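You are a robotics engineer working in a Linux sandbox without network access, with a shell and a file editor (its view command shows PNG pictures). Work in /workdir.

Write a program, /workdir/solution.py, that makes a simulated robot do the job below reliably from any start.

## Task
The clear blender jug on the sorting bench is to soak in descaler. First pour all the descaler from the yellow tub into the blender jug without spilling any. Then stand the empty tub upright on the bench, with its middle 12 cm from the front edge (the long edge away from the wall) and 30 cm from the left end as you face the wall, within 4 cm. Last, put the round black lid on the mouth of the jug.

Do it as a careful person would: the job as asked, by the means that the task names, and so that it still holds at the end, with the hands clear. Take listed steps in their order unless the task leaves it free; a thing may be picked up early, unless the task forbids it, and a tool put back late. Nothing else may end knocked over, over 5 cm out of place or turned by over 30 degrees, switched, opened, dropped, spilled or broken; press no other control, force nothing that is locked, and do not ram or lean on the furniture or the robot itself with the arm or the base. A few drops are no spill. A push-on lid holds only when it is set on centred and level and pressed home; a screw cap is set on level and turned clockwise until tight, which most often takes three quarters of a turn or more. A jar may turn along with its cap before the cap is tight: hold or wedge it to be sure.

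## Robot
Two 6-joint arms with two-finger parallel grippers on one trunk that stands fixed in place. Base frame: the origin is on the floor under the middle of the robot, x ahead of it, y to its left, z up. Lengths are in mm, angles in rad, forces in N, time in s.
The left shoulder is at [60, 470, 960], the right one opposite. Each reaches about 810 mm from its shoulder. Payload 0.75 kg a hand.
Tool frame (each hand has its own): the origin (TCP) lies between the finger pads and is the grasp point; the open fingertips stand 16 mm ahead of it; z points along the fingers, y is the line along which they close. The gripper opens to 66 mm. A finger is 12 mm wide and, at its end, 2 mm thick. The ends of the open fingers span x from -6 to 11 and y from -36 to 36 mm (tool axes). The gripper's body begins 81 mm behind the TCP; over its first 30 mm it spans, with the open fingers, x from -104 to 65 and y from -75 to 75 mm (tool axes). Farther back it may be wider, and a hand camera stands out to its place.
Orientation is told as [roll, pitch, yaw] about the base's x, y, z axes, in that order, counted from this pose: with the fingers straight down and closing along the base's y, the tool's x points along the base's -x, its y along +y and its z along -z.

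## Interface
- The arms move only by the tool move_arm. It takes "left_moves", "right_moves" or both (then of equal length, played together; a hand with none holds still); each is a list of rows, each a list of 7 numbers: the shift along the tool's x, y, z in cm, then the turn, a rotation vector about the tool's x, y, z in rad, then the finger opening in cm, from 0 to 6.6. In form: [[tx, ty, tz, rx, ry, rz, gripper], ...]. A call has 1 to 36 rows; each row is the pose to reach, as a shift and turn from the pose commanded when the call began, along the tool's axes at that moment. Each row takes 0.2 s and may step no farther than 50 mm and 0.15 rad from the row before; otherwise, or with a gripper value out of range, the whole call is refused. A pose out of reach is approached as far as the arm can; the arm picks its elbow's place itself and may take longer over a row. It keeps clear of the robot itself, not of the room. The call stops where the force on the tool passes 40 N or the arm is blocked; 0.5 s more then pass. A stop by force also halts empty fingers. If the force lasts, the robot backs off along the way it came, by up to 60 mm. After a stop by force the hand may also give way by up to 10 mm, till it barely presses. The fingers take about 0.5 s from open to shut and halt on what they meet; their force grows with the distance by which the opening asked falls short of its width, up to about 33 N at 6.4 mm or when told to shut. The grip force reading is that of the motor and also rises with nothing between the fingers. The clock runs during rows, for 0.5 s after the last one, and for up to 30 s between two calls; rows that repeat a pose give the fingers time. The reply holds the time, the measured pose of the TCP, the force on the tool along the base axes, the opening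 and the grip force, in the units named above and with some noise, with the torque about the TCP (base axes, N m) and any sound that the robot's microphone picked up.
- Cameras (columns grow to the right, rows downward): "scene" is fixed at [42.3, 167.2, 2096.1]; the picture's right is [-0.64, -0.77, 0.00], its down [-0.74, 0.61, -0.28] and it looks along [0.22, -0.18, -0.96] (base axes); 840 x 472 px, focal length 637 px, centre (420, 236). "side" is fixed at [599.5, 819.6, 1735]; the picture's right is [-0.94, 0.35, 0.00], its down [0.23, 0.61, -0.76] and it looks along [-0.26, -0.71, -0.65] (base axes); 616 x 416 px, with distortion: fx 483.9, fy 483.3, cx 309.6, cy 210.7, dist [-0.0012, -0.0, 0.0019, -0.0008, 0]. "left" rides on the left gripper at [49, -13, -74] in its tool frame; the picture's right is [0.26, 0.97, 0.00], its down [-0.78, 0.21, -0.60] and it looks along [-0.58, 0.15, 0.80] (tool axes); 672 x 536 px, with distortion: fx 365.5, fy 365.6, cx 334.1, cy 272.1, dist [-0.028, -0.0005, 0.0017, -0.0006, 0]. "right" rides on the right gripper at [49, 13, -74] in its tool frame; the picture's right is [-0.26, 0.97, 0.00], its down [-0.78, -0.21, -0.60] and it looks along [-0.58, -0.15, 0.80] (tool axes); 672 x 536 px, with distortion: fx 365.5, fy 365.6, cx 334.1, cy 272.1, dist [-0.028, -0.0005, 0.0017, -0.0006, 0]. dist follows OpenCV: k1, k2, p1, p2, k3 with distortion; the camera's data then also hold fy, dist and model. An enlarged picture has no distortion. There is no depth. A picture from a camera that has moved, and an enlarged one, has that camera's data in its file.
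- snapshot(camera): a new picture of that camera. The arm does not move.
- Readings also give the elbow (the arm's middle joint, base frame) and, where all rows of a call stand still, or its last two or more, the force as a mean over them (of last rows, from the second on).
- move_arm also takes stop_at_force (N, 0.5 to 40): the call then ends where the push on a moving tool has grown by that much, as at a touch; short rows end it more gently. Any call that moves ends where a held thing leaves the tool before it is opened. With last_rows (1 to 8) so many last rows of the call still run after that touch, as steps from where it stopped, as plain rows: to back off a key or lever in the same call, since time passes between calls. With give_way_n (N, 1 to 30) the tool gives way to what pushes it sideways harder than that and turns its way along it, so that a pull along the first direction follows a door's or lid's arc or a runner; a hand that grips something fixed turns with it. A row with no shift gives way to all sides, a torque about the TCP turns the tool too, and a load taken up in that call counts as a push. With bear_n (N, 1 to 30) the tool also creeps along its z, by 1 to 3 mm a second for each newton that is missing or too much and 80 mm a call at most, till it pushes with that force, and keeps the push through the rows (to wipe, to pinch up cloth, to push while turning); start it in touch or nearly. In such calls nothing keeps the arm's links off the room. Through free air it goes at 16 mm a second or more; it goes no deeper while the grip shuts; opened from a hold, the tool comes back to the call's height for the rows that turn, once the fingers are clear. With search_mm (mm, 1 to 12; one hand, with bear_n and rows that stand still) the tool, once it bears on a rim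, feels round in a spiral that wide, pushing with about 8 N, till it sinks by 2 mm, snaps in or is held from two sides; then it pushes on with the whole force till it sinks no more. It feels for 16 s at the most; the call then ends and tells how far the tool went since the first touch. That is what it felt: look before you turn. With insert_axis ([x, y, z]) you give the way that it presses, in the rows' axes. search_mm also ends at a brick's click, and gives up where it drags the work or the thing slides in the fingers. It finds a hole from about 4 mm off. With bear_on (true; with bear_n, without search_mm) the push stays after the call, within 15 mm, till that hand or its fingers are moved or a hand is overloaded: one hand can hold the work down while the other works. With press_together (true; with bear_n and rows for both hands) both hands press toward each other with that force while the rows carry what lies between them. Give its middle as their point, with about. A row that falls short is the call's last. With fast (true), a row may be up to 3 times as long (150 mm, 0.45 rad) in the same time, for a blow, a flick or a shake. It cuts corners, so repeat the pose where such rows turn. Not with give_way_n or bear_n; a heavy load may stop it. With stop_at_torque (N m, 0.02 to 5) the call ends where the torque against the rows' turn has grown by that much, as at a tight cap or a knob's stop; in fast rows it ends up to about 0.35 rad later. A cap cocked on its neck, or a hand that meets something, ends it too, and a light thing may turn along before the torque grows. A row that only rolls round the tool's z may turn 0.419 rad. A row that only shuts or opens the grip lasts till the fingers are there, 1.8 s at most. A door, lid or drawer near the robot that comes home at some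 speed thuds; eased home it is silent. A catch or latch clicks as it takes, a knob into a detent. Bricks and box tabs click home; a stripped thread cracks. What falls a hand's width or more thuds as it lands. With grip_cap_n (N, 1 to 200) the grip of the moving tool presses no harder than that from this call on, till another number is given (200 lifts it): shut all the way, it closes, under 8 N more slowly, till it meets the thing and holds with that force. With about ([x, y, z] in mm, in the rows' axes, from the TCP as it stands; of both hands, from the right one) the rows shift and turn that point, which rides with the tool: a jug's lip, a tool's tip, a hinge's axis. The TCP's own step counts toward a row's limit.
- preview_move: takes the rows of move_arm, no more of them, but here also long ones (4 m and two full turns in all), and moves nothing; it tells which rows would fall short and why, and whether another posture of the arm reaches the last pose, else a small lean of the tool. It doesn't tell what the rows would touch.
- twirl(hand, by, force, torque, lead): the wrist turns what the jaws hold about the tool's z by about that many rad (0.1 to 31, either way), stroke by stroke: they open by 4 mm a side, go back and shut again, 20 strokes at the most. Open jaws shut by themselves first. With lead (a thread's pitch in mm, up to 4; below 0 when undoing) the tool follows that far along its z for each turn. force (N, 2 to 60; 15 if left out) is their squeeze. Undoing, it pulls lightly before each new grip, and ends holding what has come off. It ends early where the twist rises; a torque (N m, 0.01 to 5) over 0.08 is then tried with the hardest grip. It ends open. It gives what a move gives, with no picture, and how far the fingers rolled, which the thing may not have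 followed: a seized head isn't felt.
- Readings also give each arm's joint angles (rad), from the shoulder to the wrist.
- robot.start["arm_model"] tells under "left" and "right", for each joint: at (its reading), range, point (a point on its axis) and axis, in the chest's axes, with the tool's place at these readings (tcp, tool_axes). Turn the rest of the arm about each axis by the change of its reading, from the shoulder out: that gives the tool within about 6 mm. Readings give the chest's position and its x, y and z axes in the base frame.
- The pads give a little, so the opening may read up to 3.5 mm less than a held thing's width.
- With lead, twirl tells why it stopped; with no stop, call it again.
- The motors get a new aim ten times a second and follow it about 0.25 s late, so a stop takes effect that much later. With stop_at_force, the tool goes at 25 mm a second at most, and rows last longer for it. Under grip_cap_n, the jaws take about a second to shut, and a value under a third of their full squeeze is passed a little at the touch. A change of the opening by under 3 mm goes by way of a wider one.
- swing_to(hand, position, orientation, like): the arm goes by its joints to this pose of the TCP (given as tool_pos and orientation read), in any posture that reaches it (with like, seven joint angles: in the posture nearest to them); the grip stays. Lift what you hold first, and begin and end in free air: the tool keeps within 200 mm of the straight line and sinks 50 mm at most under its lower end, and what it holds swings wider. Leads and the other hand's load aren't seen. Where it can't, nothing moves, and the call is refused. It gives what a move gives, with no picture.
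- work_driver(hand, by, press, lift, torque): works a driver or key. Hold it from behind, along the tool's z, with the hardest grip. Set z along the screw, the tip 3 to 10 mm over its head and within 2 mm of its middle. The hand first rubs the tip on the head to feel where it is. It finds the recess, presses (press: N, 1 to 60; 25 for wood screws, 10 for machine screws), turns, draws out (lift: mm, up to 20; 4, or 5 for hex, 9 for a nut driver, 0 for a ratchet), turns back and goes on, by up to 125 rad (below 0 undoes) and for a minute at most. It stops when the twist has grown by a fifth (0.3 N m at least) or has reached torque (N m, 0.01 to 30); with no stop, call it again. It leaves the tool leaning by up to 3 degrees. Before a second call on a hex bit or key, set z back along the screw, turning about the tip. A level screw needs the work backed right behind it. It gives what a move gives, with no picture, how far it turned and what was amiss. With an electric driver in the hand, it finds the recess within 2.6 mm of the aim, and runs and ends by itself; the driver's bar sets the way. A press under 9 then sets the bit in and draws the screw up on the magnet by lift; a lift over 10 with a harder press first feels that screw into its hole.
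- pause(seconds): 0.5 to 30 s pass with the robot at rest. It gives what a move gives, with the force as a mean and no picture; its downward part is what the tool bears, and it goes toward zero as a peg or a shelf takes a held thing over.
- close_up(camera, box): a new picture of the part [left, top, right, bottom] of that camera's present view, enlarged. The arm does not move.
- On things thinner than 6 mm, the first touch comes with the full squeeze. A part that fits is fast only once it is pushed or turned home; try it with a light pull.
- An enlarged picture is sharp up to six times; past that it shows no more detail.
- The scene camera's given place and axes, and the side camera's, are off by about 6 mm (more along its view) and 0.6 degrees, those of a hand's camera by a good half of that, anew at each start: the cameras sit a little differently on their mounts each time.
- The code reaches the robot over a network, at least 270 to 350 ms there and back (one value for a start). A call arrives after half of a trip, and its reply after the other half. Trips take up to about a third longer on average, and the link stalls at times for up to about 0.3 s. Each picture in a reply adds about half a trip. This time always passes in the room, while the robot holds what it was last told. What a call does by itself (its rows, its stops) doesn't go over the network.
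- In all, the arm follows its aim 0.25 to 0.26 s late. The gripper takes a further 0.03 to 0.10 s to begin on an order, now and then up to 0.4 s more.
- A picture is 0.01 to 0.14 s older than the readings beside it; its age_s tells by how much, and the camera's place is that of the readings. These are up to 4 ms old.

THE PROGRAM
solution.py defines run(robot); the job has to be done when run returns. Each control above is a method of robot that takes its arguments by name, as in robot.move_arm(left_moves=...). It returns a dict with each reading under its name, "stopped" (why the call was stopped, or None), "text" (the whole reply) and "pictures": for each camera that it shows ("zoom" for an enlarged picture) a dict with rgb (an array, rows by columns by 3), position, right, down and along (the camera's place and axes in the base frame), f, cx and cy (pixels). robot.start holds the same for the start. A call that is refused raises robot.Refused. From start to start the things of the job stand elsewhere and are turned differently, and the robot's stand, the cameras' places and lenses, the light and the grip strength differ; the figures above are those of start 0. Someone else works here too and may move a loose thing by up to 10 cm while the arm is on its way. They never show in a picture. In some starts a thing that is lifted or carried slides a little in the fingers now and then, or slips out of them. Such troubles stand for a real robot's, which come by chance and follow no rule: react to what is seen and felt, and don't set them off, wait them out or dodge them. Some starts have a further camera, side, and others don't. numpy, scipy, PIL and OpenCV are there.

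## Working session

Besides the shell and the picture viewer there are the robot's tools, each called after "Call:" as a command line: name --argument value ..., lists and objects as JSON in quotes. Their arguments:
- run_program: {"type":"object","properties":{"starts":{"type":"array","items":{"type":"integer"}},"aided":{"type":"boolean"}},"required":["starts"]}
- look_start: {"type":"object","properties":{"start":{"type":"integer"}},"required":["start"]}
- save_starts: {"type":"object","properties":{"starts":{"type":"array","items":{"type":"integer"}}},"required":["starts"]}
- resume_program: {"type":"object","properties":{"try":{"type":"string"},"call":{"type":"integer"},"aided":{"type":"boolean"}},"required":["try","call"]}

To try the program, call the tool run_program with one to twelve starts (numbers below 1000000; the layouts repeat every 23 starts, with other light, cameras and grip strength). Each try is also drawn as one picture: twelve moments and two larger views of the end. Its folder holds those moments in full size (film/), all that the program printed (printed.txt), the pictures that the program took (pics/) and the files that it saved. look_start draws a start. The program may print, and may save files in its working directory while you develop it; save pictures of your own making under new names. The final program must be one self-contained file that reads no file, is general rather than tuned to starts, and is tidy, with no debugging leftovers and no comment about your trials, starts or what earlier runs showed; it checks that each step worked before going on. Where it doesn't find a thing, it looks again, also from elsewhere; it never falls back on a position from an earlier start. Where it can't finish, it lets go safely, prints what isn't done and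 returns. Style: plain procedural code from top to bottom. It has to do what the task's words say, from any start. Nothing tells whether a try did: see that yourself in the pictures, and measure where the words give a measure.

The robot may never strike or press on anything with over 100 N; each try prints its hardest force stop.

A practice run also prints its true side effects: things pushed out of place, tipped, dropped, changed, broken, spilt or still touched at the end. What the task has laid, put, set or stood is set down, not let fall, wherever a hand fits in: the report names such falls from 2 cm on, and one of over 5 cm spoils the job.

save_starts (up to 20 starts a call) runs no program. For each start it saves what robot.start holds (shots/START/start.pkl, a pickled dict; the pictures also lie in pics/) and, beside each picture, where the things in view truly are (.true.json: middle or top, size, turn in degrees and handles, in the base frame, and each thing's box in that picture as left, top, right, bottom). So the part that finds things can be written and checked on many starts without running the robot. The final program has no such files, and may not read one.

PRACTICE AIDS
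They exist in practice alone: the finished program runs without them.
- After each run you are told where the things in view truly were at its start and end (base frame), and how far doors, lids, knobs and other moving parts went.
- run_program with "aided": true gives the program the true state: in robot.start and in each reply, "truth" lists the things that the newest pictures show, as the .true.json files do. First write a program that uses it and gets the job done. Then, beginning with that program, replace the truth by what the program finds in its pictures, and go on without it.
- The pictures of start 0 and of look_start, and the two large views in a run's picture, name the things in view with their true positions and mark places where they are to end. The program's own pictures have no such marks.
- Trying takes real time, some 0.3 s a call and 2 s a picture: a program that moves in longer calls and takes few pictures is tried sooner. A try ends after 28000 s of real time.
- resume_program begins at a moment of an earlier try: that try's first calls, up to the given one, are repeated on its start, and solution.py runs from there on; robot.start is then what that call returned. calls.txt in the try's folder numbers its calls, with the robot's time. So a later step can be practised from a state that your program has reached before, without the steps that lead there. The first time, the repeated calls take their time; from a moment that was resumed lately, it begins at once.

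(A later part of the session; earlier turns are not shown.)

```bash
cd /workdir; cat src/d_move.py src/e_look.py
```

```text
# ---------------------------------------------------------------- moving

def tool_pose(state, hand):
    reading = state['reading']
    R = Rotation.from_euler('xyz', reading[hand + '_orientation']).as_matrix() * [-1, 1, -1]
    return np.array(reading[hand + '_tool_pos']), R


def joints(state, hand):
    return solve(hand, tool_pose(state, hand))[0]


def held_grip(state):
    """The tool's pose, as it is read, in the frame of the held thing."""
    held = state['held']
    return turned(inverse(held['seen']), state['bias'][held['hand']].T)


def held_pose(state):
    return compose(tool_pose(state, state['held']['hand']), inverse(held_grip(state)))


def pressed(state, hand):
    """Whether the hand bears on something below it: it is pushed up harder than the joints' friction accounts for."""
    lever = tool_pose(state, hand)[0] - SHOULDER[hand]
    return np.cross(lever, state['reading'][hand + '_wrist_force']) @ unit(np.cross(lever, UP)) > 5500


def take_in(state, reading):
    state['reading'] = reading
    for hand in HANDS:
        state['world'][hand] = arm_balls(hand, joints(state, hand), hand_balls(hand, reading[hand + '_gripper_width']))


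def play(state, hand, poses):
    """One call that takes the tool from where it is read to be through the poses, leading the joints by their lag."""
    q, sides = np.r_[[joints(state, hand)], solve(hand, poses)[0]], [state['sides'][hand]]
    for step in np.diff(q, axis=0):
        sides.append(np.clip(sides[-1] + np.clip(step / .002, -1, 1), -1, 1))
    aims = forward(hand, q + trailing(hand, q, np.array(sides)))[0]
    p, R = compose(inverse(one_of(aims, 0)), one_of(aims, slice(1, None)))
    rows = np.c_[p / 10, Rotation.from_matrix(R).as_rotvec(), np.full(len(p), state['opening'][hand] / 10)]
    try:
        take_in(state, state['robot'].move_arm(**{hand + '_moves': rows.tolist()}))
    except state['robot'].Refused as refusal:
        raise Trouble(f'a move was refused: {refusal}')
    stopped = state['reading']['stopped']
    state['sides'][hand] = np.zeros(6) if stopped else sides[-1]
    if stopped:
        raise Trouble(f'the {hand} arm stopped: {stopped}')


def nudge(state, hand, by, rows=1):
    p, R = tool_pose(state, hand)
    play(state, hand, (p + np.outer(np.arange(1, rows + 1) / rows, by), np.array([R] * rows)))


def follow(state, hand, path, stride):
    """Move along a path of tool poses by at most stride a row, easing in and out of every call."""
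    turns = Rotation.from_matrix(path[1])
    steps = np.maximum(np.linalg.norm(np.diff(path[0], axis=0), axis=1), 280 * (turns[:-1].inv() * turns[1:]).magnitude())
    gone = np.r_[0, np.cumsum(steps + 1e-3)]
    calls = int(np.ceil(1.5 * gone[-1] / stride / 36))
    t = np.linspace(0, 1, max(int(np.ceil(1.5 * gone[-1] / stride / calls)), 3) + 1)
    for call in range(calls):
        s = (call + t * t * (3 - 2 * t)) / calls * gone[-1]
        p = np.stack([np.interp(s, gone, axis) for axis in path[0].T], -1)
        R = Slerp(gone, turns)(np.minimum(s, gone[-1])).as_matrix()
        now = tool_pose(state, hand)
        fading = 1 - t[:, None]
        p, R = p + fading * (now[0] - p[0]), rotation(fading * Rotation.from_matrix(now[1] @ R[0].T).as_rotvec()) @ R
        play(state, hand, (p[1:], R[1:]))


def go_straight(state, hand, goal, stride=12, within=np.inf):
    """Move the tool straight to a pose, and correct until it is read to be within that distance of it."""
    for _ in range(8):
        now = tool_pose(state, hand)
        follow(state, hand, (np.array([now[0], goal[0]]), np.array([now[1], goal[1]])), stride)
        if np.linalg.norm(tool_pose(state, hand)[0] - goal[0]) < within or pressed(state, hand):
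            break


def rise(state, hand, by, stride=8):
    """Go straight up, if the arm reaches there."""
    goal = shifted(tool_pose(state, hand), by * UP)
    for _ in range(8 if solve(hand, goal)[1] > 0 else 0):
        go_straight(state, hand, goal, stride)
        if tool_pose(state, hand)[0][2] > goal[0][2] - max(by / 4, 4):
            break


def travel(state, hand, goal):
    """Take an empty hand to a tool pose by a clear route."""
    path = route(hand, joints(state, hand), solve(hand, goal)[0], hand_balls(hand, state['opening'][hand]),
                 state['world'])
    if path is None:
        raise Trouble(f'the {hand} arm finds no clear route')
    follow(state, hand, path, 28)
    go_straight(state, hand, goal, within=10)


def back_off(state, hand):
    """Draw an open hand back from the thing between its fingers, as far as the arm comfortably goes."""
    rise(state, hand, 8)
    ways = backed_off(tool_pose(state, hand), np.arange(10, APPROACH + 1, 10)[:, None])
    reach = np.cumprod(solve(hand, ways)[1] > 0).sum()
    if reach:
        go_straight(state, hand, (ways[0][reach - 1], ways[1]))


def go_home(state):
    for hand in HANDS:
        if np.abs(joints(state, hand) - HOME).max() > .15:
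            travel(state, hand, forward(hand, HOME)[0])


def lower(state, hand, most):
    """Go down in short steps, by at most this much, until the hand stops following; tells whether it did."""
    heights = [tool_pose(state, hand)[0][2]]
    while heights[0] - heights[-1] < most:
        nudge(state, hand, -2.5 * UP)
        heights.append(tool_pose(state, hand)[0][2])
        if len(heights) > 7 and heights[-5] - heights[-1] < 3.5:
            return True
    return False

# ---------------------------------------------------------------- looking

def scene_picture(state):
    return dict(state['robot'].snapshot(camera='scene')['pictures']['scene'], position=state['world']['eye'])


def zoom_on(state, point, radius):
    """An enlarged picture from the scene camera of what lies within radius of a point."""
    scene = dict(state['scene'], position=state['world']['eye'])
    size = np.array(scene['rgb'].shape[1::-1])
    half = size * min(radius * scene['f'] / np.linalg.norm(point - scene['position']) / size[1], .5)
    middle = np.clip(project(scene, point), half, size - half)
    reply = state['robot'].close_up(camera='scene', box=np.r_[middle - half, middle + half].tolist())
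    return dict(reply['pictures']['zoom'], position=scene['position'], size_doubt=.015)


def hand_camera(state, hand):
    """A hand's camera in the tool's frame, corrected by where the last reading's picture shows the fingers."""
    reading = state['reading']
    pic = carried(reading['pictures'][hand], inverse(tool_pose(state, hand)))
    fingers, quality = fit(pic, ORIGIN, lambda eye: finger_outline(eye, reading[hand + '_gripper_width']), dark_step,
                           (np.zeros((0, 3)), np.zeros(0)), 4, .006)
    return carried(pic, inverse(fingers)) if quality > .8 else pic


def hand_view(state, hand, frame):
    """A picture from a hand's camera, and the balls round its fingers, for the hand in the pose frame."""
    pic = dict(state['cameras'][hand], rgb=state['robot'].snapshot(camera=hand)['pictures'][hand]['rgb'])
    fingers = finger_balls(state['reading'][hand + '_gripper_width'])
    return carried(pic, frame), (place(frame, fingers[:, :3]), fingers[:, 3] + 3)


def arms_in_the_way(state, margin=15):
    centres, radii = (np.concatenate(parts) for parts in zip(*(state['world'][hand] for hand in HANDS)))
    return centres, radii + margin


def shift_scene(state, by):
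    """Shift all that the scene camera tells along the bench, so that it agrees with an arm."""
    world, by = state['world'], by * (1 - UP)
    world.update({name: shifted(world[name], by) for name in THINGS}, eye=world['eye'] + by)


def close_look(state, name, pose, shift, lean=EXACT):
    """The pose in which the scene camera shows the tub or the lid near the given one, or None."""
    pic = zoom_on(state, middle_of(name, pose), 125)
    return match(pic, name, pose, arms_in_the_way(state), shift, (lean, lean, .06 if name == 'tub' else EXACT))


def before_the_jug(state):
    """Balls round the arms and what they hold."""
    balls = arms_in_the_way(state)
    return with_load(balls, state['held']['name'], held_pose(state)) if state['held'] else balls


def look_at_jug(state, jug, shift):
    """The pose in which the scene camera shows the jug's cone or rim near the given one, or None."""
    pic, balls = zoom_on(state, jug[0] + 130 * UP, 140), before_the_jug(state)
    cone = match(pic, 'cone', jug, balls, (shift, shift, EXACT))
    if share_in_view(pic['position'], 'rim', cone or jug, balls) < .4:
        return cone
    return match(pic, 'rim', cone or jug, balls, (3, 3, EXACT)) or cone


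def views(state):
    """Pictures of the bench, each with what is in its way: twice from the scene camera, then from each hand."""
    for _ in range(2):
        yield scene_picture(state), arms_in_the_way(state)
    for hand, side in zip(HANDS, (1, -1)):
        home = forward(hand, HOME)[0]
        go_straight(state, hand, (np.array([260., side * 230, 1230]), turn(2, -side * .7) @ home[1]), 25)
        view = hand_view(state, hand, tool_pose(state, hand))
        go_straight(state, hand, home, 25)
        yield view


def locate(state, name, pic, in_the_way):
    """The pose in which a picture of the bench shows a thing, made exact by a closer look, or None."""
    world, level = state['world'], (15, 15, EXACT)
    if name == 'tub':
        rough = find_tub(pic)
        return rough and (close_look(state, name, rough, level) or rough)
    if name == 'jug':
        closer = (look_at_jug(state, rough, 15) for rough in likely_jugs(pic, world['bench'], in_the_way))
        return next((on_bench(jug[0], handle_yaw(pic, jug)) for jug in closer if jug), None)
    wood = wood_tone(pic, world['tub'][0])
    if name == 'lid':
        closer = (close_look(state, name, rough, level) for rough in likely_lids(pic, world['bench'], wood, in_the_way))
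        return next((lid for lid in closer if lid), None)
    if name == 'bench':
        return find_bench(pic, wood)
    return find_scale(pic, world['bench'], wood, in_the_way, [world[thing] for thing in LOOSE])


def survey(state, names):
    """Find the named things anew, and any that are not yet known, with the arms out of the way."""
    go_home(state)
    missing = [name for name in THINGS if name in names or name not in state['world']]
    for pic, in_the_way in views(state):
        while missing and (pose := locate(state, missing[0], pic, in_the_way)):
            state['world'][missing.pop(0)] = pose
        if not missing:
            return
    raise Trouble(f'the cameras do not show the {missing[0]}')


def sight(state, hand, name, pose, shift, lean):
    """Where a hand's camera shows the tub or the lid to stand near a pose, or None.

    The thing stands level, so any slant that it shows tells how the hand is turned from its reading: its bias.
    """
    tool = turned(tool_pose(state, hand), state['bias'][hand])
    pic, fingers = hand_view(state, hand, tool)
    seen = match(pic, name, pose, fingers, shift, (lean, lean, lean if name == 'tub' else EXACT))
    if seen is None:
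        return None
    error = pose[1] @ seen[1].T
    state['bias'][hand] = state['bias'][hand] @ tool[1].T @ error @ tool[1]
    return tool[0] + error @ (seen[0] - tool[0]), pose[1]
```

```bash
cd /workdir; cat src/f_job.py; cat dev/harness.py; cat dev/lg.sh
```

```text
# ---------------------------------------------------------------- picking up, carrying and setting down

def gripping(state, hand, name):
    low, high = (1, 8) if name == 'tub' else (42, 56)
    return low < state['reading'][hand + '_gripper_width'] < high and state['reading'][hand + '_finger_force'] > 5


def set_fingers(state, hand, opening):
    state['opening'][hand] = opening
    nudge(state, hand, np.zeros(3), 4)


def check_hold(state, play_across=.5):
    """Make sure that the thing is still in the hand, and note how it has slid; tells whether the camera showed that."""
    held = state['held']
    if not gripping(state, held['hand'], held['name']):
        raise Trouble(f"the {held['name']} has slipped from the fingers")
    pic, fingers = hand_view(state, held['hand'], ORIGIN)
    seen = match(pic, held['name'], held['seen'], fingers, (2, play_across, 2),
                 (play_across / 100, .03, play_across / 100), widen=True)
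    held['seen'] = seen or held['seen']
    return seen is not None


def align_scene(state, shift):
    """Make the scene camera agree with the arm about the held thing; tells whether it showed that thing.

    A marked slant about the line between the fingers means that the thing has turned in them.
    """
    held, balls = state['held'], arms_in_the_way(state)
    name, pinch = held['name'], tool_pose(state, held['hand'])[1][:, 1]
    pic = zoom_on(state, middle_of(name, held_pose(state)), 125)
    for _ in range(3):
        pose = held_pose(state)
        seen = match(pic, name, pose, balls, (shift, shift, 1), .04, widen=name == 'tub')
        if seen is None:
            return False
        slant = Rotation.from_matrix(seen[1] @ pose[1].T).as_rotvec() @ pinch
        if name == 'lid' or abs(slant) < .06:
            break
        held['seen'] = compose((np.zeros(3), turn(1, slant)), held['seen'])
    shift_scene(state, middle_of(name, pose) - middle_of(name, seen))
    return True


def first_sight(state, name, hand, grip, pose):
    """Look at a thing from a little way off, with the scene camera and the hand's; gives its pose as the arm has it."""
    travel(state, hand, look_pose(hand, name, pose, grip, state['world']))
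    shown = share_in_view(state['world']['eye'], name, pose, arms_in_the_way(state)) > .3
    there = close_look(state, name, pose, (5, 5, EXACT)) if shown else pose
    if there is None or np.linalg.norm(there[0] - pose[0]) > 10:
        raise Trouble(f'the {name} is no longer where it was')
    seen = sight(state, hand, name, pose, 16, .06)
    if seen is None:
        raise Trouble(f'the {hand} camera does not show the {name} where it should be')
    if shown:
        shift_scene(state, seen[0] - there[0])
    state['world'][name] = np.r_[seen[0][:2], pose[0][2]], pose[1]
    return seen


def pick_up(state, name, hand, grip, pose):
    """Grip a thing that stands in a pose, guided by the hand's camera, and lift it."""
    def way_in(short):
        return turned(backed_off(compose(pose, grip), short), state['bias'][hand].T)

    state['opening'][hand], state['bias'][hand] = OPEN[name], np.eye(3)
    state['last_grip'] = name, hand, pose[1] @ grip[1]
    pose = first_sight(state, name, hand, grip, pose)
    travel(state, hand, way_in(APPROACH))
    for short, shift, lean in ((55, 5, .02), (25, 3, .01), (6, 2, .007)):
        go_straight(state, hand, way_in(short), 10, within=4)
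        seen = sight(state, hand, name, pose, shift, lean)
        if seen is None and short > 50:
            raise Trouble(f'the {hand} camera has lost sight of the {name}')
        pose = seen or pose
    go_straight(state, hand, way_in(0), 8, within=2.5)
    if np.linalg.norm(tool_pose(state, hand)[0] - way_in(0)[0]) > 6:
        raise Trouble(f'the fingers do not get to their place on the {name}')
    if name == 'lid':
        nudge(state, hand, -7 * UP, 4)  # The knob is low, so the fingertips go right down to the flange.
    set_fingers(state, hand, 0.)
    seen = compose(inverse(turned(tool_pose(state, hand), state['bias'][hand])), pose)
    state['held'] = {'hand': hand, 'name': name, 'seen': seen}
    if not gripping(state, hand, name):
        raise Trouble(f'the fingers missed the {name}')
    check_hold(state, play_across=2)
    rise(state, hand, LIFT)
    check_hold(state)
    align_scene(state, 10)


def carry(state, *goals):
    """Take the held thing, kept level, to the first of the poses that a clear route leads to."""
    hand, name = state['held']['hand'], state['held']['name']
    rise(state, hand, 6)
    for goal in goals:
        if path := laden_route(hand, name, held_grip(state), held_pose(state), goal, state['world']):
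            follow(state, hand, path, 18)
            check_hold(state)
            return
    raise Trouble(f'there is no clear route for the {name}')


def bring(state, goal, stride=10, within=np.inf):
    """Take the held thing straight to a pose."""
    go_straight(state, state['held']['hand'], compose(goal, held_grip(state)), stride, within)


def let_go(state):
    hand, name = state['held']['hand'], state['held']['name']
    if gripping(state, hand, name):
        state['world'][name] = held_pose(state)
    state['held'] = None
    set_fingers(state, hand, OPEN[name])
    back_off(state, hand)


def put_down(state, rating, rest):
    """Stand the held thing on the bench in the pose rest, which the arm reaches with that ease."""
    if rating < .05:
        raise Trouble(f"there is no room to set the {state['held']['name']} down")
    carry(state, shifted(rest, LIFT * UP))
    align_scene(state, 10)
    bring(state, shifted(rest, 18 * UP), within=4)
    if not lower(state, state['held']['hand'], 40):
        raise Trouble(f"the {state['held']['name']} does not come to rest on the bench")
    let_go(state)


def put_down_for(state, uses):
    """Stand the held thing where it can be gripped anew for one of the uses."""
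    hand, name, world = state['held']['hand'], state['held']['name'], state['world']
    places = regrip_places(name, uses, with_arms_home(world))
    put_down(state, *rest_for_regrip(hand, name, held_grip(state), places, world))


def take(state, name, find_uses):
    """Pick a thing up with a grip that suits its use, after shifting it on the bench if it stands badly for that."""
    world = state['world']
    uses = find_uses(world)
    plan = choose(name, uses, world, state['failed'])
    if plan is None or plan[0] < .55:
        detour = choose(name, detour_uses(name, uses, world), world, state['failed'])
        if detour and (plan is None or detour[0] > plan[0] + .2):
            pick_up(state, name, *detour[1:4])
            put_down_for(state, uses)
            survey(state, LOOSE)
            plan = choose(name, find_uses(world), world, state['failed'])
    if plan is None:
        raise Trouble(f'the {name} is out of reach')
    pick_up(state, name, *plan[1:4])


def carry_toward(state, goal):
    """Carry the held thing to a pose near goal in which it and the arm hide little of the jug from the scene camera."""
    hand, name, grip, world = state['held']['hand'], state['held']['name'], held_grip(state), state['world']
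    offsets = np.concatenate([np.zeros((1, 3))] + [r * turn(2, YAWS[::3])[:, :, 0] for r in (50, 90, 130, 170)])
    poses = goal[0] + offsets, np.array([goal[1]] * len(offsets))
    q, rating = ease(hand, compose(poses, grip), laden_balls(hand, name, grip), world, (name,))
    merit = np.full(len(q), -1.)
    for k in np.nonzero((rating > .3) & (np.abs(q - q[0]).max(1) < 1))[0]:
        share = jug_share_past(hand, name, grip, one_of(poses, k), world)
        merit[k] = min(share, .9) - np.linalg.norm(offsets[k]) / 800
    carry(state, one_of(poses, merit.argmax()), goal)


def jug_has_stayed(state):
    """Look at the jug past the held thing and note where it is; tells whether that is about where it was."""
    world, before, balls = state['world'], state['world']['jug'], before_the_jug(state)
    share = jug_share(world, balls)
    jug = look_at_jug(state, before, 5) or locate(state, 'jug', scene_picture(state), balls)
    if jug is None and share > .45:
        raise Trouble('the jug is no longer where it was')
    stayed = jug is None or np.linalg.norm(jug[0] - before[0]) < 12
    if share > .6 or not stayed:
        world['jug'] = jug
    return stayed


# ---------------------------------------------------------------- the job

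def tip(state, way, last, stride, higher=0):
    """Tilt the held tub over the jug from its present angle to another."""
    poses = pour_pose(state['world'], way, np.linspace(tilt_of(held_pose(state)[1]), last, 40))
    follow(state, state['held']['hand'], compose(shifted(poses, higher * UP), held_grip(state)), stride)


def aim_tub(state):
    """Bring the tub over the jug and tilt it to just short of pouring; gives the way to pour, or None."""
    world = state['world']
    rating, way = best_pour(state['held']['hand'], held_grip(state), world, held_pose(state))
    if rating < .08:
        raise Trouble('this grip does not reach the jug')
    carry_toward(state, pour_pose(world, way, POUR_TILTS[0]))
    align_scene(state, 10)
    if not jug_has_stayed(state):
        return None
    bring(state, pour_pose(world, way, POUR_TILTS[0]), within=6)
    for tilt in DRY_STAGES:
        tip(state, way, tilt, 8)
        if not check_hold(state) | align_scene(state, 8):
            raise Trouble('no camera shows how the tub hangs over the jug')
        if not jug_has_stayed(state):
            p, R = held_pose(state)
            bring(state, (p, levelling(R, POUR_TILTS[0]) @ R))
            return None
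        bring(state, pour_pose(world, way, tilt), 6, within=4)
    return way


def empty_tub(state, way):
    """Tip the tub past level, aiming anew on the way, and tip it back whatever happens; tells whether it drained."""
    try:
        for tilt in WET_STAGES:
            tip(state, way, tilt, 4)
            if tilt > DRAINED:
                take_in(state, state['robot'].pause(seconds=4))
            check_hold(state)
            align_scene(state, 8)
            if min(tilt, tilt_of(held_pose(state)[1])) > DRAINED:
                return True
            if np.linalg.norm(held_pose(state)[0] - pour_pose(state['world'], way, tilt)[0]) > 8:
                bring(state, pour_pose(state['world'], way, tilt), 4, within=6)
        return False
    finally:
        rise(state, state['held']['hand'], 8)
        tip(state, way, POUR_TILTS[0], 14, higher=8)


def pour_descaler(state):
    survey(state, LOOSE)
    take(state, 'tub', pouring_uses)
    for _ in range(2):
        way = aim_tub(state) or aim_tub(state) or aim_tub(state)
        if way is None:
            raise Trouble('the jug does not stay in place')
        if not empty_tub(state, way):
            raise Trouble('the tub does not tip far enough')
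        check_hold(state)
        tub = held_pose(state)
        if not shows_liquid(zoom_on(state, middle_of('tub', tub), 125), tub, arms_in_the_way(state)):
            return


def tub_on_spot(world):
    spot = place(world['bench'], TUB_SPOT[None])[0]
    return np.linalg.norm((world['tub'][0] - spot)[:2]) < 29


def stand_tub(state):
    world = state['world']
    if state['held'] and rest_on_spot(state['held']['hand'], held_grip(state), world)[0] < .1:
        put_down_for(state, standing_uses(with_arms_home(world)))
    if not state['held']:
        survey(state, ('tub',))
        if tub_on_spot(world):
            return
        take(state, 'tub', standing_uses)
    put_down(state, *rest_on_spot(state['held']['hand'], held_grip(state), world))
    survey(state, ('tub',))
    if not tub_on_spot(world):
        raise Trouble('the tub stands off its spot')


def aim_lid(state):
    """Bring the lid to hover level over the middle of the jug's mouth; tells whether the jug has stayed meanwhile."""
    world = state['world']
    rating, (seat, R) = rest_on_jug(state['held']['hand'], held_grip(state), world)
    if rating < .05:
        raise Trouble('this grip does not reach the jug')
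    carry_toward(state, (seat + (LIFT + 5) * UP, R))
    if not jug_has_stayed(state):
        return False
    bring(state, (seat_of(world['jug']) + (LIFT + 3) * UP, R), within=4)
    check_hold(state)
    if not jug_has_stayed(state):
        return False
    for shift, height in ((8, 25), (4, 20), (3, 18), (3, 17)):
        if not align_scene(state, shift):
            raise Trouble('the scene camera does not show the lid over the jug')
        if height < 20 and np.linalg.norm((held_pose(state)[0] - world['jug'][0])[:2]) < 1.5:
            break
        bring(state, (seat_of(world['jug']) + height * UP, R), 6, within=1.5)
    return True


def seat_lid(state):
    """Lower the held lid into the jug's mouth; if it stops high and off the middle, lift it off again."""
    hand, seat = state['held']['hand'], seat_of(state['world']['jug'])
    if lower(state, hand, 35):
        if held_pose(state)[0][2] < seat[2] + 7:
            return True
        lid = close_look(state, 'lid', (seat, np.eye(3)), (5, 5, EXACT), .04)
        if lid and np.linalg.norm(lid[0] - seat) < 3.5:
            return True
    rise(state, hand, LIFT)
    return False


def lid_on_jug(state):
    """With the hands clear, look at the jug: the pose of the lid if it lies on top and hides the cone, or None."""
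    go_home(state)
    jug = state['world']['jug']
    if match(zoom_on(state, jug[0] + 130 * UP, 140), 'cone', jug, arms_in_the_way(state), (10, 10, EXACT)):
        return None
    return close_look(state, 'lid', (seat_of(jug), np.eye(3)), (10, 10, EXACT), .06)


def seated(lid, jug):
    return lid is not None and np.linalg.norm(lid[0] - seat_of(jug)) < 5.5 and tilt_of(lid[1]) < .07


def cover_jug(state):
    world = state['world']
    lid = lid_on_jug(state)
    if lid is None:
        survey(state, ('jug', 'lid'))
    world['lid'] = lid or world['lid']
    if seated(lid, world['jug']):
        return
    take(state, 'lid', covering_uses)
    if not any(aim_lid(state) and seat_lid(state) for _ in range(4)):
        raise Trouble('the lid does not go into the mouth of the jug')
    let_go(state)
    if not seated(lid_on_jug(state), world['jug']):
        raise Trouble('the lid does not sit in the mouth of the jug')


def clear_away(state):
    """Stand whatever is held on the bench, open the hands and take them home."""
    held, world = state['held'], state['world']
    if held and gripping(state, held['hand'], held['name']):
        spots = bench_spots(world)
        costs = np.linalg.norm(spots - world[held['name']][0], axis=1) / 1000
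        put_down(state, *best_rest(held['hand'], held['name'], held_grip(state), spots, costs, world))
    elif held:
        let_go(state)
    for hand in HANDS:
        if clearance(hand, joints(state, hand), finger_balls(0), world) < 15:
            back_off(state, hand)
    go_home(state)


def attempt(step, state):
    """Run a step; tells whether it worked."""
    try:
        step(state)
    except Trouble as trouble:
        print(f'Trouble: {trouble}.')
        return False
    return True


def run(robot):
    scene = robot.start['pictures']['scene']
    state = {'robot': robot, 'scene': scene, 'world': {'eye': np.array(scene['position'])}, 'held': None, 'failed': [],
             'opening': dict.fromkeys(HANDS, OPEN['lid']), 'sides': dict.fromkeys(HANDS, np.zeros(6)), 'bias': {}}
    take_in(state, robot.start)
    state['cameras'] = {hand: hand_camera(state, hand) for hand in HANDS}
    steps = [('pour the descaler into the jug', pour_descaler), ('stand the tub on its spot', stand_tub),
             ('put the lid on the jug', cover_jug), ('leave the tub on its spot', stand_tub)]
    tries_left = 8
    while steps and tries_left:
        state['last_grip'] = None
        if attempt(steps[0][1], state):
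            steps.pop(0)
            continue
        state['failed'] += [state['last_grip']] if state['last_grip'] else []
        tries_left = tries_left - 1 if any(attempt(clear_away, state) for _ in range(4)) else 0
    for what, _ in steps:
        print(f'Not done: {what}.')
"""Runs main.run with a log of what it believes, beside the truth where the run is aided. The truth is never used."""
import sys,time,os,pickle; sys.path.insert(0,'/workdir/dev')
import numpy as np, cv2, main as M
from PIL import Image
from scipy.spatial.transform import Rotation
np.set_printoptions(precision=1,suppress=True,linewidth=220)
NAMES={'flat cell tub':'tub','blender jug':'jug','blender lid':'lid'}
LOG=open('log.txt','w'); T={}; N=[0,0]; S=[None]; AIM=[None]; WAY=[None]
def log(*a): print(*a,file=LOG,flush=True)
def rv(R): return np.degrees(Rotation.from_matrix(R).as_rotvec())
class Spy:
    def __init__(s,r): s.r=r; s.start=r.start; s.Refused=r.Refused; s.note(r.start)
    def note(s,rep):
        for t in rep.get('truth') or []:
            if t['name'] in NAMES: T[NAMES[t['name']]]=(N[0],t)
    def __getattr__(s,k):
        def f(**kw):
            N[0]+=1; rep=getattr(s.r,k)(**kw); s.note(rep)
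            if k=='move_arm':
                h=[x for x in kw if 'moves' in x][0][:-6]; rows=np.array(kw[h+'_moves'])
                log(f'   #{N[0]} {h} n{len(rows)} t{rep["time_s"]}',np.array(rep[h+'_tool_pos']),'miss',np.array(rep[h+'_tool_pos'])-AIM[0][0][-1],'%.1f'%np.linalg.norm(rv(M.tool_pose({'reading':rep},h)[1]@AIM[0][1][-1].T)),'F',np.array(rep[h+'_wrist_force']),'w',rep[h+'_gripper_width'],rep[h+'_finger_force'],rep['stopped'] or '',*[v for k2,v in rep.items() if 'sound' in k2 or 'hear' in k2])
            return rep
        return f
def true(name):
    if name not in T or T[name][0]<N[0]-1: return ''
    t=T[name][1]; c=np.array(t['centre'])
    if name=='jug': a=np.radians(t['yaw']); c=c-25*np.array([np.cos(a),np.sin(a),0])
    return f"TRUE {c} yaw {t['yaw']} tilt {t['tilt']}"
def centre(name,pose): return pose[0]+pose[1][:,2]*{'tub':40,'lid':19.5}.get(name,103)
def wrap(name,after=None,before=None):
    f=getattr(M,name)
    def g(*a,**k):
        if before: before(*a,**k)
        r=f(*a,**k)
        if after: after(r,*a,**k)
        return r
    setattr(M,name,g)
def on_fit(r,pic,pose,outline,step,balls,shift,lean):
    name=outline.__name__[:-8] or 'fingers'; N[1]+=1
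    X,_=M.outline_in_view(pic,r[0],outline,balls); uv=M.project(pic,M.place(r[0],X))
    im=((pic['rgb']/255.)**.75*255).astype(np.uint8)
    for u in uv[::2]: cv2.circle(im,(int(u[0]*8-4),int(u[1]*8-4)),10,(255,0,0),-1,cv2.LINE_AA,3)
    Image.fromarray(im).save(f'fit{N[0]:03d}_{name}.jpg',quality=85)
    if not os.path.exists(f'fit{N[0]:03d}_{name}.pkl'): pickle.dump((dict(pic,rgb=cv2.imencode('.png',pic['rgb'])[1]),pose,balls,shift,lean,r,true({'cone':'jug','rim':'jug'}.get(name,name))),open(f'fit{N[0]:03d}_{name}.pkl','wb'))
    log(f' fit #{N[0]} {name} {"hand" if "dist" in pic else "scene"} q {r[1]:.2f} n {len(X)} d',centre(name,r[0])-centre(name,pose),rv(r[0][1]@pose[1].T),'at',centre(name,r[0]),'tilt %.1f'%np.degrees(M.tilt_of(r[0][1])),true({'cone':'jug','rim':'jug'}.get(name,name)))
def on_held(tag):
    def f(r,state,*a,**k):
        if state['held']:
            n=state['held']['name']; p=M.held_pose(state)
            log(f'{tag} {r}: held {n}',centre(n,p),'tilt %.1f'%np.degrees(M.tilt_of(p[1])),true(n),'bias',rv(state['bias'][state['held']['hand']]),'shift',state['world']['eye']-state['scene']['position'])
    return f
def on_choose(r,name,uses,world,failed):
    log('choose',name,len(uses),None if r is None else (round(float(r[0]),2),r[1],r[2][0],'lean %.0f'%np.degrees(np.pi-M.tilt_of(r[2][1])),'up' if r[2][1][2,0]>0 else 'dn',r[4][0]))
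def on_survey(r,state,names):
    for n in M.THINGS: log('survey',n,state['world'][n][0],'yaw %.0f'%rv(state['world'][n][1])[2],true(n))
wrap('play',before=lambda st,h,p: AIM.__setitem__(0,p)); wrap('fit',on_fit); wrap('choose',on_choose); wrap('survey',on_survey)
for n in ('check_hold','align_scene'): wrap(n,on_held(n))
for n in ('pick_up','travel','empty_tub','seat_lid','carry','put_down','lower','let_go','aim_tub','aim_lid','tip','go_home','clear_away','jug_has_stayed','pour_descaler','stand_tub','cover_jug'):
    wrap(n,before=lambda *a,n=n,**k: log(f'== {n} #{N[0]}'))
wrap('lower',lambda r,state,*a: (S[0].snapshot(camera='scene') if 'truth' in S[0].start else 0,on_held('lowered')(r,state)))
wrap('sight',lambda r,state,hand,name,*a: log('sight',name,r and centre(name,r),true(name),'bias',rv(state['bias'][hand])))
def on_tip(r,state,way,*a,**k):
    if 'truth' not in S[0].start: return
    S[0].snapshot(camera='scene')
    if 'jug' not in T or not true('tub'): return
    p=M.held_pose(state); j=T['jug'][1]; a=np.radians(j['yaw']); jug=np.array(j['centre'])-25*np.array([np.cos(a),np.sin(a),0]); jug[2]=1065
    lip=np.r_[np.sign([np.cos(way[1]),np.sin(way[1])])*(M.TUB_HALF-3),40]; h=np.interp(M.tilt_of(p[1]),M.POUR_TILTS,way[2])
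    log('lip tilt %.0f true %s'%(np.degrees(M.tilt_of(p[1])),T['tub'][1]['tilt']),(np.array(T['tub'][1]['centre'])+p[1]@lip-jug)@M.turn(2,h))
wrap('tip',on_tip)
def on_liquid(r,pic,tub,balls): log('liquid',r); Image.fromarray(pic['rgb']).save(f'liq{N[0]:03d}.jpg')
wrap('shows_liquid',on_liquid)
wrap('best_pour',lambda r,hand,grip,world,*a: (WAY.__setitem__(0,r[1]),log('pour rating %.2f'%r[0],r[1] and (r[1][0],np.degrees(r[1][1]).round(),np.degrees(r[1][2])))) if sys._getframe(2).f_code.co_name=='aim_tub' else 0)
def run(robot):
    t=time.time(); S[0]=Spy(robot); M.print=lambda *a: (print(*a),log('PRINT',*a))
    M.run(S[0]); print('real %.0f s, calls %d'%(time.time()-t,N[0]))
#!/bin/bash
# short log
for r in "$@"; do echo "=== $r"; grep -h 'PRINT\|^choose\|rating\|^lowered\|^liquid\|^lip\|False\|None\|== clear\|== empty\|stop\|blocked' runs/$r*/log.txt | cut -c1-170; done
```

```bash
cd /workdir; sed -n '/== cover_jug/,$p' runs/039_start62/log.txt | grep -v '^   #' | cut -c1-210 | tail -90
```

```text
 fit #147 lid hand q 0.82 n 144 d [-3.7  1.2 -7.3] [-1. -1.  0.] at [655.5 -55.6 872.2] tilt 1.4 TRUE [657. -60. 879.] yaw 0.0 tilt 0
sight lid [653.9 -53.8 872.7] TRUE [657. -60. 879.] yaw 0.0 tilt 0 bias [-1.  -0.2  1. ]
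== travel #147
 fit #151 lid hand q 0.77 n 146 d [-6.1  2.7  1. ] [-0.2  0.6  0. ] at [647.8 -51.1 873.7] tilt 0.6 TRUE [657. -60. 879.] yaw 0.0 tilt 0
sight lid [648.4 -50.9 874.2] TRUE [657. -60. 879.] yaw 0.0 tilt 0 bias [-0.8 -0.7  0.7]
 fit #153 lid hand q 0.63 n 144 d [-0.6 -0.2  0.2] [-0.4  0.1  0. ] at [647.8 -51.1 874.4] tilt 0.4 TRUE [657. -60. 879.] yaw 0.0 tilt 0
 fit #153 lid hand q 0.63 n 142 d [-0.5 -0.2  0.2] [-0.4  0.3  0. ] at [647.9 -51.  874.3] tilt 0.5 TRUE [657. -60. 879.] yaw 0.0 tilt 0
 fit #153 lid hand q 0.64 n 146 d [-0.4 -0.1  0.2] [-0.5  0.4  0. ] at [648.  -51.  874.3] tilt 0.7 TRUE [657. -60. 879.] yaw 0.0 tilt 0
sight lid [647.9 -50.8 874.5] TRUE [657. -60. 879.] yaw 0.0 tilt 0 bias [-0.9 -1.1  0.8]
 fit #155 lid hand q 0.72 n 137 d [ 0.4 -0.   0.3] [-0.  0.  0.] at [648.3 -50.8 874.8] tilt 0.0 TRUE [657. -60. 879.] yaw 0.0 tilt 0
 fit #155 lid hand q 0.73 n 139 d [ 0.4 -0.   0.3] [-0.   0.1  0. ] at [648.3 -50.9 874.8] tilt 0.1 TRUE [657. -60. 879.] yaw 0.0 tilt 0
 fit #155 lid hand q 0.74 n 141 d [ 0.5 -0.   0.3] [-0.1  0.1  0. ] at [648.4 -50.8 874.8] tilt 0.1 TRUE [657. -60. 879.] yaw 0.0 tilt 0
sight lid [648.4 -50.8 874.8] TRUE [657. -60. 879.] yaw 0.0 tilt 0 bias [-0.9 -1.1  0.8]
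 fit #159 lid hand q 0.73 n 107 d [-0.9 -0.2 -0.4] [ 0.3 -0.9 -0.5] at [16.8 -0.4 16.1] tilt 120.2 TRUE [658. -60. 879.] yaw 0.0 tilt 0
 fit #159 lid hand q 0.67 n 109 d [-0.6  0.1 -0.8] [ 0.2 -1.2 -0.4] at [17.  -0.1 15.8] tilt 120.5 TRUE [658. -60. 879.] yaw 0.0 tilt 0
 fit #159 lid hand q 0.75 n 111 d [-0.5  0.1 -1.1] [ 0.2 -0.8 -0.6] at [17.1 -0.1 15.5] tilt 120.1 TRUE [658. -60. 879.] yaw 0.0 tilt 0
 fit #159 lid hand q 0.54 n 121 d [-0.8 -5.7  2.2] [-0.8  2.4  1.3] at [16.8 -5.9 18.7] tilt 116.9 TRUE [658. -60. 879.] yaw 0.0 tilt 0
check_hold True: held lid [648.6 -50.9 875.8] tilt 1.0 TRUE [658. -60. 879.] yaw 0.0 tilt 0 bias [-0.9 -1.1  0.8] shift [-2.9  7.6  0. ]
 fit #162 lid hand q 0.77 n 113 d [0.3 0.1 0.2] [-0.  -0.1  0.1] at [17.1 -0.3 16.4] tilt 120.2 TRUE [659. -59. 912.] yaw 0.0 tilt 1
check_hold True: held lid [649.9 -49.9 908.2] tilt 1.4 TRUE [659. -59. 912.] yaw 0.0 tilt 1 bias [-0.9 -1.1  0.8] shift [-2.9  7.6  0. ]
 fit #163 lid scene q 0.64 n 116 d [ 6.3 -2.6 -0.2] [-0.  -0.4  0.3] at [656.2 -52.5 908.1] tilt 1.7 TRUE [659. -59. 913.] yaw 0.0 tilt 1
 fit #163 lid scene q 0.59 n 118 d [ 8.1 -3.9  0.1] [-0.4 -0.4  0.6] at [658.  -53.8 908.3] tilt 1.5 TRUE [659. -59. 913.] yaw 0.0 tilt 1
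 fit #163 lid scene q 0.53 n 115 d [ 8.3 -4.   0.5] [-1.2 -0.1  1.2] at [658.3 -53.9 908.8] tilt 1.2 TRUE [659. -59. 913.] yaw 0.0 tilt 1
align_scene True: held lid [649.9 -49.9 908.2] tilt 1.4 TRUE [659. -59. 913.] yaw 0.0 tilt 1 bias [-0.9 -1.1  0.8] shift [-9.2 10.2  0. ]
== aim_lid #163
== carry #163
 fit #167 lid hand q 0.74 n 111 d [0.9 0.3 0. ] [-0.1  0.3  0.2] at [17.9 -0.  16.4] tilt 119.9 TRUE [ 384.   60. 1112.] yaw 2.0 tilt 2
 fit #167 lid hand q 0.89 n 111 d [ 1.7  0.8 -0.2] [-0.3 -0.4  0.5] at [18.7  0.4 16.2] tilt 120.6 TRUE [ 384.   60. 1112.] yaw 2.0 tilt 2
check_hold True: held lid [ 372.4   69.2 1113.6] tilt 0.8 TRUE [ 384.   60. 1112.] yaw 2.0 tilt 2 bias [-0.9 -1.1  0.8] shift [-9.2 10.2  0. ]
== jug_has_stayed #167
 fit #168 cone scene q 0.98 n 55 d [-0.3 -0.6 -0. ] [-0.  0.  0.] at [464.7  68.4 963. ] tilt 0.0 TRUE [474.6  61.9 963. ] yaw -96.0 tilt 0
 fit #168 rim scene q 0.92 n 106 d [ 0.4  0.6 -0. ] [ 0. -0. -0.] at [465.1  69.1 963. ] tilt 0.0 TRUE [474.6  61.9 963. ] yaw -96.0 tilt 0
 fit #170 lid hand q 0.95 n 110 d [ 0.3  0.2 -0.2] [-0.  -0.1  0. ] at [19.   0.6 15.9] tilt 120.6 TRUE [ 473.   62. 1105.] yaw 3.0 tilt 2
check_hold True: held lid [ 463.2   70.2 1105.4] tilt 0.7 TRUE [ 473.   62. 1105.] yaw 3.0 tilt 2 bias [-0.9 -1.1  0.8] shift [-9.2 10.2  0. ]
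== jug_has_stayed #170
 fit #171 cone scene q 0.00 n 0 d [0. 0. 0.] [0. 0. 0.] at [465.1  69.1 963. ] tilt 0.0 TRUE [474.6  61.9 963. ] yaw -96.0 tilt 0
 fit #171 cone scene q 0.00 n 0 d [0. 0. 0.] [0. 0. 0.] at [465.1  69.1 963. ] tilt 0.0 TRUE [474.6  61.9 963. ] yaw -96.0 tilt 0
 fit #171 cone scene q 0.00 n 0 d [0. 0. 0.] [0. 0. 0.] at [465.1  69.1 963. ] tilt 0.0 TRUE [474.6  61.9 963. ] yaw -96.0 tilt 0
 fit #173 lid scene q 0.82 n 113 d [ 2.1 -0.2 -0.1] [ 0.2 -0.   0.1] at [ 465.2   70.1 1105.3] tilt 0.8 TRUE [ 473.   62. 1106.] yaw 3.0 tilt 2
align_scene True: held lid [ 463.2   70.2 1105.4] tilt 0.7 TRUE [ 473.   62. 1106.] yaw 3.0 tilt 2 bias [-0.9 -1.1  0.8] shift [-11.3  10.4   0. ]
 fit #182 lid scene q 0.77 n 116 d [-0.2  0.  -0.1] [ 0.1 -0.1  0. ] at [ 461.2   71.1 1092.1] tilt 0.4 TRUE [ 471.   63. 1092.] yaw 3.0 tilt 3
align_scene True: held lid [ 461.4   71.1 1092.2] tilt 0.5 TRUE [ 471.   63. 1092.] yaw 3.0 tilt 3 bias [-0.9 -1.1  0.8] shift [-11.1  10.3   0. ]
 fit #188 lid scene q 0.80 n 114 d [ 0.3 -0.3 -0.2] [ 0.2 -0.2  0.2] at [ 463.2   68.9 1091.1] tilt 0.1 TRUE [ 472.   61. 1091.] yaw 3.0 tilt 3
align_scene True: held lid [ 462.8   69.2 1091.2] tilt 0.1 TRUE [ 472.   61. 1091.] yaw 3.0 tilt 3 bias [-0.9 -1.1  0.8] shift [-11.4  10.7   0. ]
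== seat_lid #188
== lower #188
lowered True: held lid [ 462.1   68.8 1074.4] tilt 0.6 TRUE [ 473.   60. 1074.] yaw 3.0 tilt 2 bias [-0.9 -1.1  0.8] shift [-11.4  10.7   0. ]
== let_go #199
== go_home #202
== travel #202
 fit #205 cone scene q 0.69 n 57 d [-21.2 -13.   -0. ] [ 0.  0. -0.] at [441.8  56.5 963. ] tilt 0.0 TRUE [474.6  61.9 963. ] yaw -96.0 tilt 0
 fit #205 cone scene q 0.11 n 55 d [13.9 22.6  0. ] [ 0. -0.  0.] at [476.8  92.1 963. ] tilt 0.0 TRUE [474.6  61.9 963. ] yaw -96.0 tilt 0
 fit #205 cone scene q 0.22 n 54 d [-60.8  25.3  -0. ] [ 0.  0. -0.] at [402.1  94.8 963. ] tilt 0.0 TRUE [474.6  61.9 963. ] yaw -96.0 tilt 0
 fit #206 lid scene q 0.72 n 179 d [-0.6 -2.4 -0. ] [0.5 1.3 0. ] at [ 462.3   67.1 1072.5] tilt 1.4 TRUE [ 472.   59. 1072.] yaw 3.0 tilt 0
 fit #206 lid scene q 0.85 n 177 d [-0.7 -3.3 -0. ] [ 4.1  0.1 -0. ] at [ 462.2   66.2 1072.5] tilt 4.1 TRUE [ 472.   59. 1072.] yaw 3.0 tilt 0
PRINT Trouble: the lid does not sit in the mouth of the jug.
== clear_away #206
== go_home #206
== cover_jug #206
== go_home #206
 fit #207 cone scene q 0.70 n 56 d [-21.1 -13.   -0. ] [ 0.  0. -0.] at [441.8  56.5 963. ] tilt 0.0 TRUE [474.6  61.9 963. ] yaw -96.0 tilt 0
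 fit #207 cone scene q 0.09 n 58 d [18.1 19.1  0. ] [ 0. -0.  0.] at [481.   88.6 963. ] tilt 0.0 TRUE [474.6  61.9 963. ] yaw -96.0 tilt 0
 fit #207 cone scene q 0.22 n 55 d [-61.3  24.8  -0. ] [ 0.  0. -0.] at [401.6  94.3 963. ] tilt 0.0 TRUE [474.6  61.9 963. ] yaw -96.0 tilt 0
== go_home #207
PRINT Trouble: the cameras do not show the jug.
== clear_away #215
== go_home #215
== cover_jug #215
== go_home #215
 fit #216 cone scene q 0.70 n 54 d [-21.2 -13.1  -0. ] [ 0. -0. -0.] at [441.8  56.5 963. ] tilt 0.0 TRUE [474.6  61.9 963. ] yaw -96.0 tilt 0
 fit #216 cone scene q 0.09 n 57 d [21.1 16.4  0. ] [ 0. -0.  0.] at [484.   85.9 963. ] tilt 0.0 TRUE [474.6  61.9 963. ] yaw -96.0 tilt 0
 fit #216 cone scene q 0.18 n 57 d [-61.4  24.8  -0. ] [ 0.  0. -0.] at [401.5  94.3 963. ] tilt 0.0 TRUE [474.6  61.9 963. ] yaw -96.0 tilt 0
== go_home #216
PRINT Trouble: the cameras do not show the jug.
== clear_away #224
== go_home #224
== cover_jug #224
== go_home #224
 fit #225 cone scene q 0.67 n 57 d [-21.1 -12.9  -0. ] [ 0.  0. -0.] at [441.8  56.6 963. ] tilt 0.0 TRUE [474.6  61.9 963. ] yaw -96.0 tilt 0
 fit #225 cone scene q 0.05 n 58 d [17.5 19.3  0. ] [ 0. -0.  0.] at [480.5  88.8 963. ] tilt 0.0 TRUE [474.6  61.9 963. ] yaw -96.0 tilt 0
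 fit #225 cone scene q 0.22 n 58 d [-55.5  30.5  -0. ] [ 0.  0. -0.] at [407.4 100.  963. ] tilt 0.0 TRUE [474.6  61.9 963. ] yaw -96.0 tilt 0
 fit #226 lid scene q 0.85 n 179 d [-0.5 -2.8 -0. ] [2. 1. 0.] at [ 462.4   66.7 1072.5] tilt 2.2 TRUE [ 472.   59. 1072.] yaw 3.0 tilt 0
== stand_tub #226
== go_home #226
 fit #228 tub scene q 1.00 n 192 d [1.7 2.5 0. ] [-0.  -0.  -3.2] at [ 344.9 -139.5  900. ] tilt 0.0 TRUE [ 355. -147.  900.] yaw -11.0 tilt 0
survey tub [ 344.9 -139.5  860. ] yaw 169 TRUE [ 355. -147.  900.] yaw -11.0 tilt 0
survey bench [ 471.2 -211.4  860. ] yaw 0 
survey jug [462.9  69.5 860. ] yaw -96 TRUE [474.6  61.9 963. ] yaw -96.0 tilt 0
survey lid [ 462.    67.3 1053. ] yaw 0 TRUE [ 472.   59. 1072.] yaw 3.0 tilt 0
survey scale [ 453.2 -385.4  860. ] yaw 0 
```

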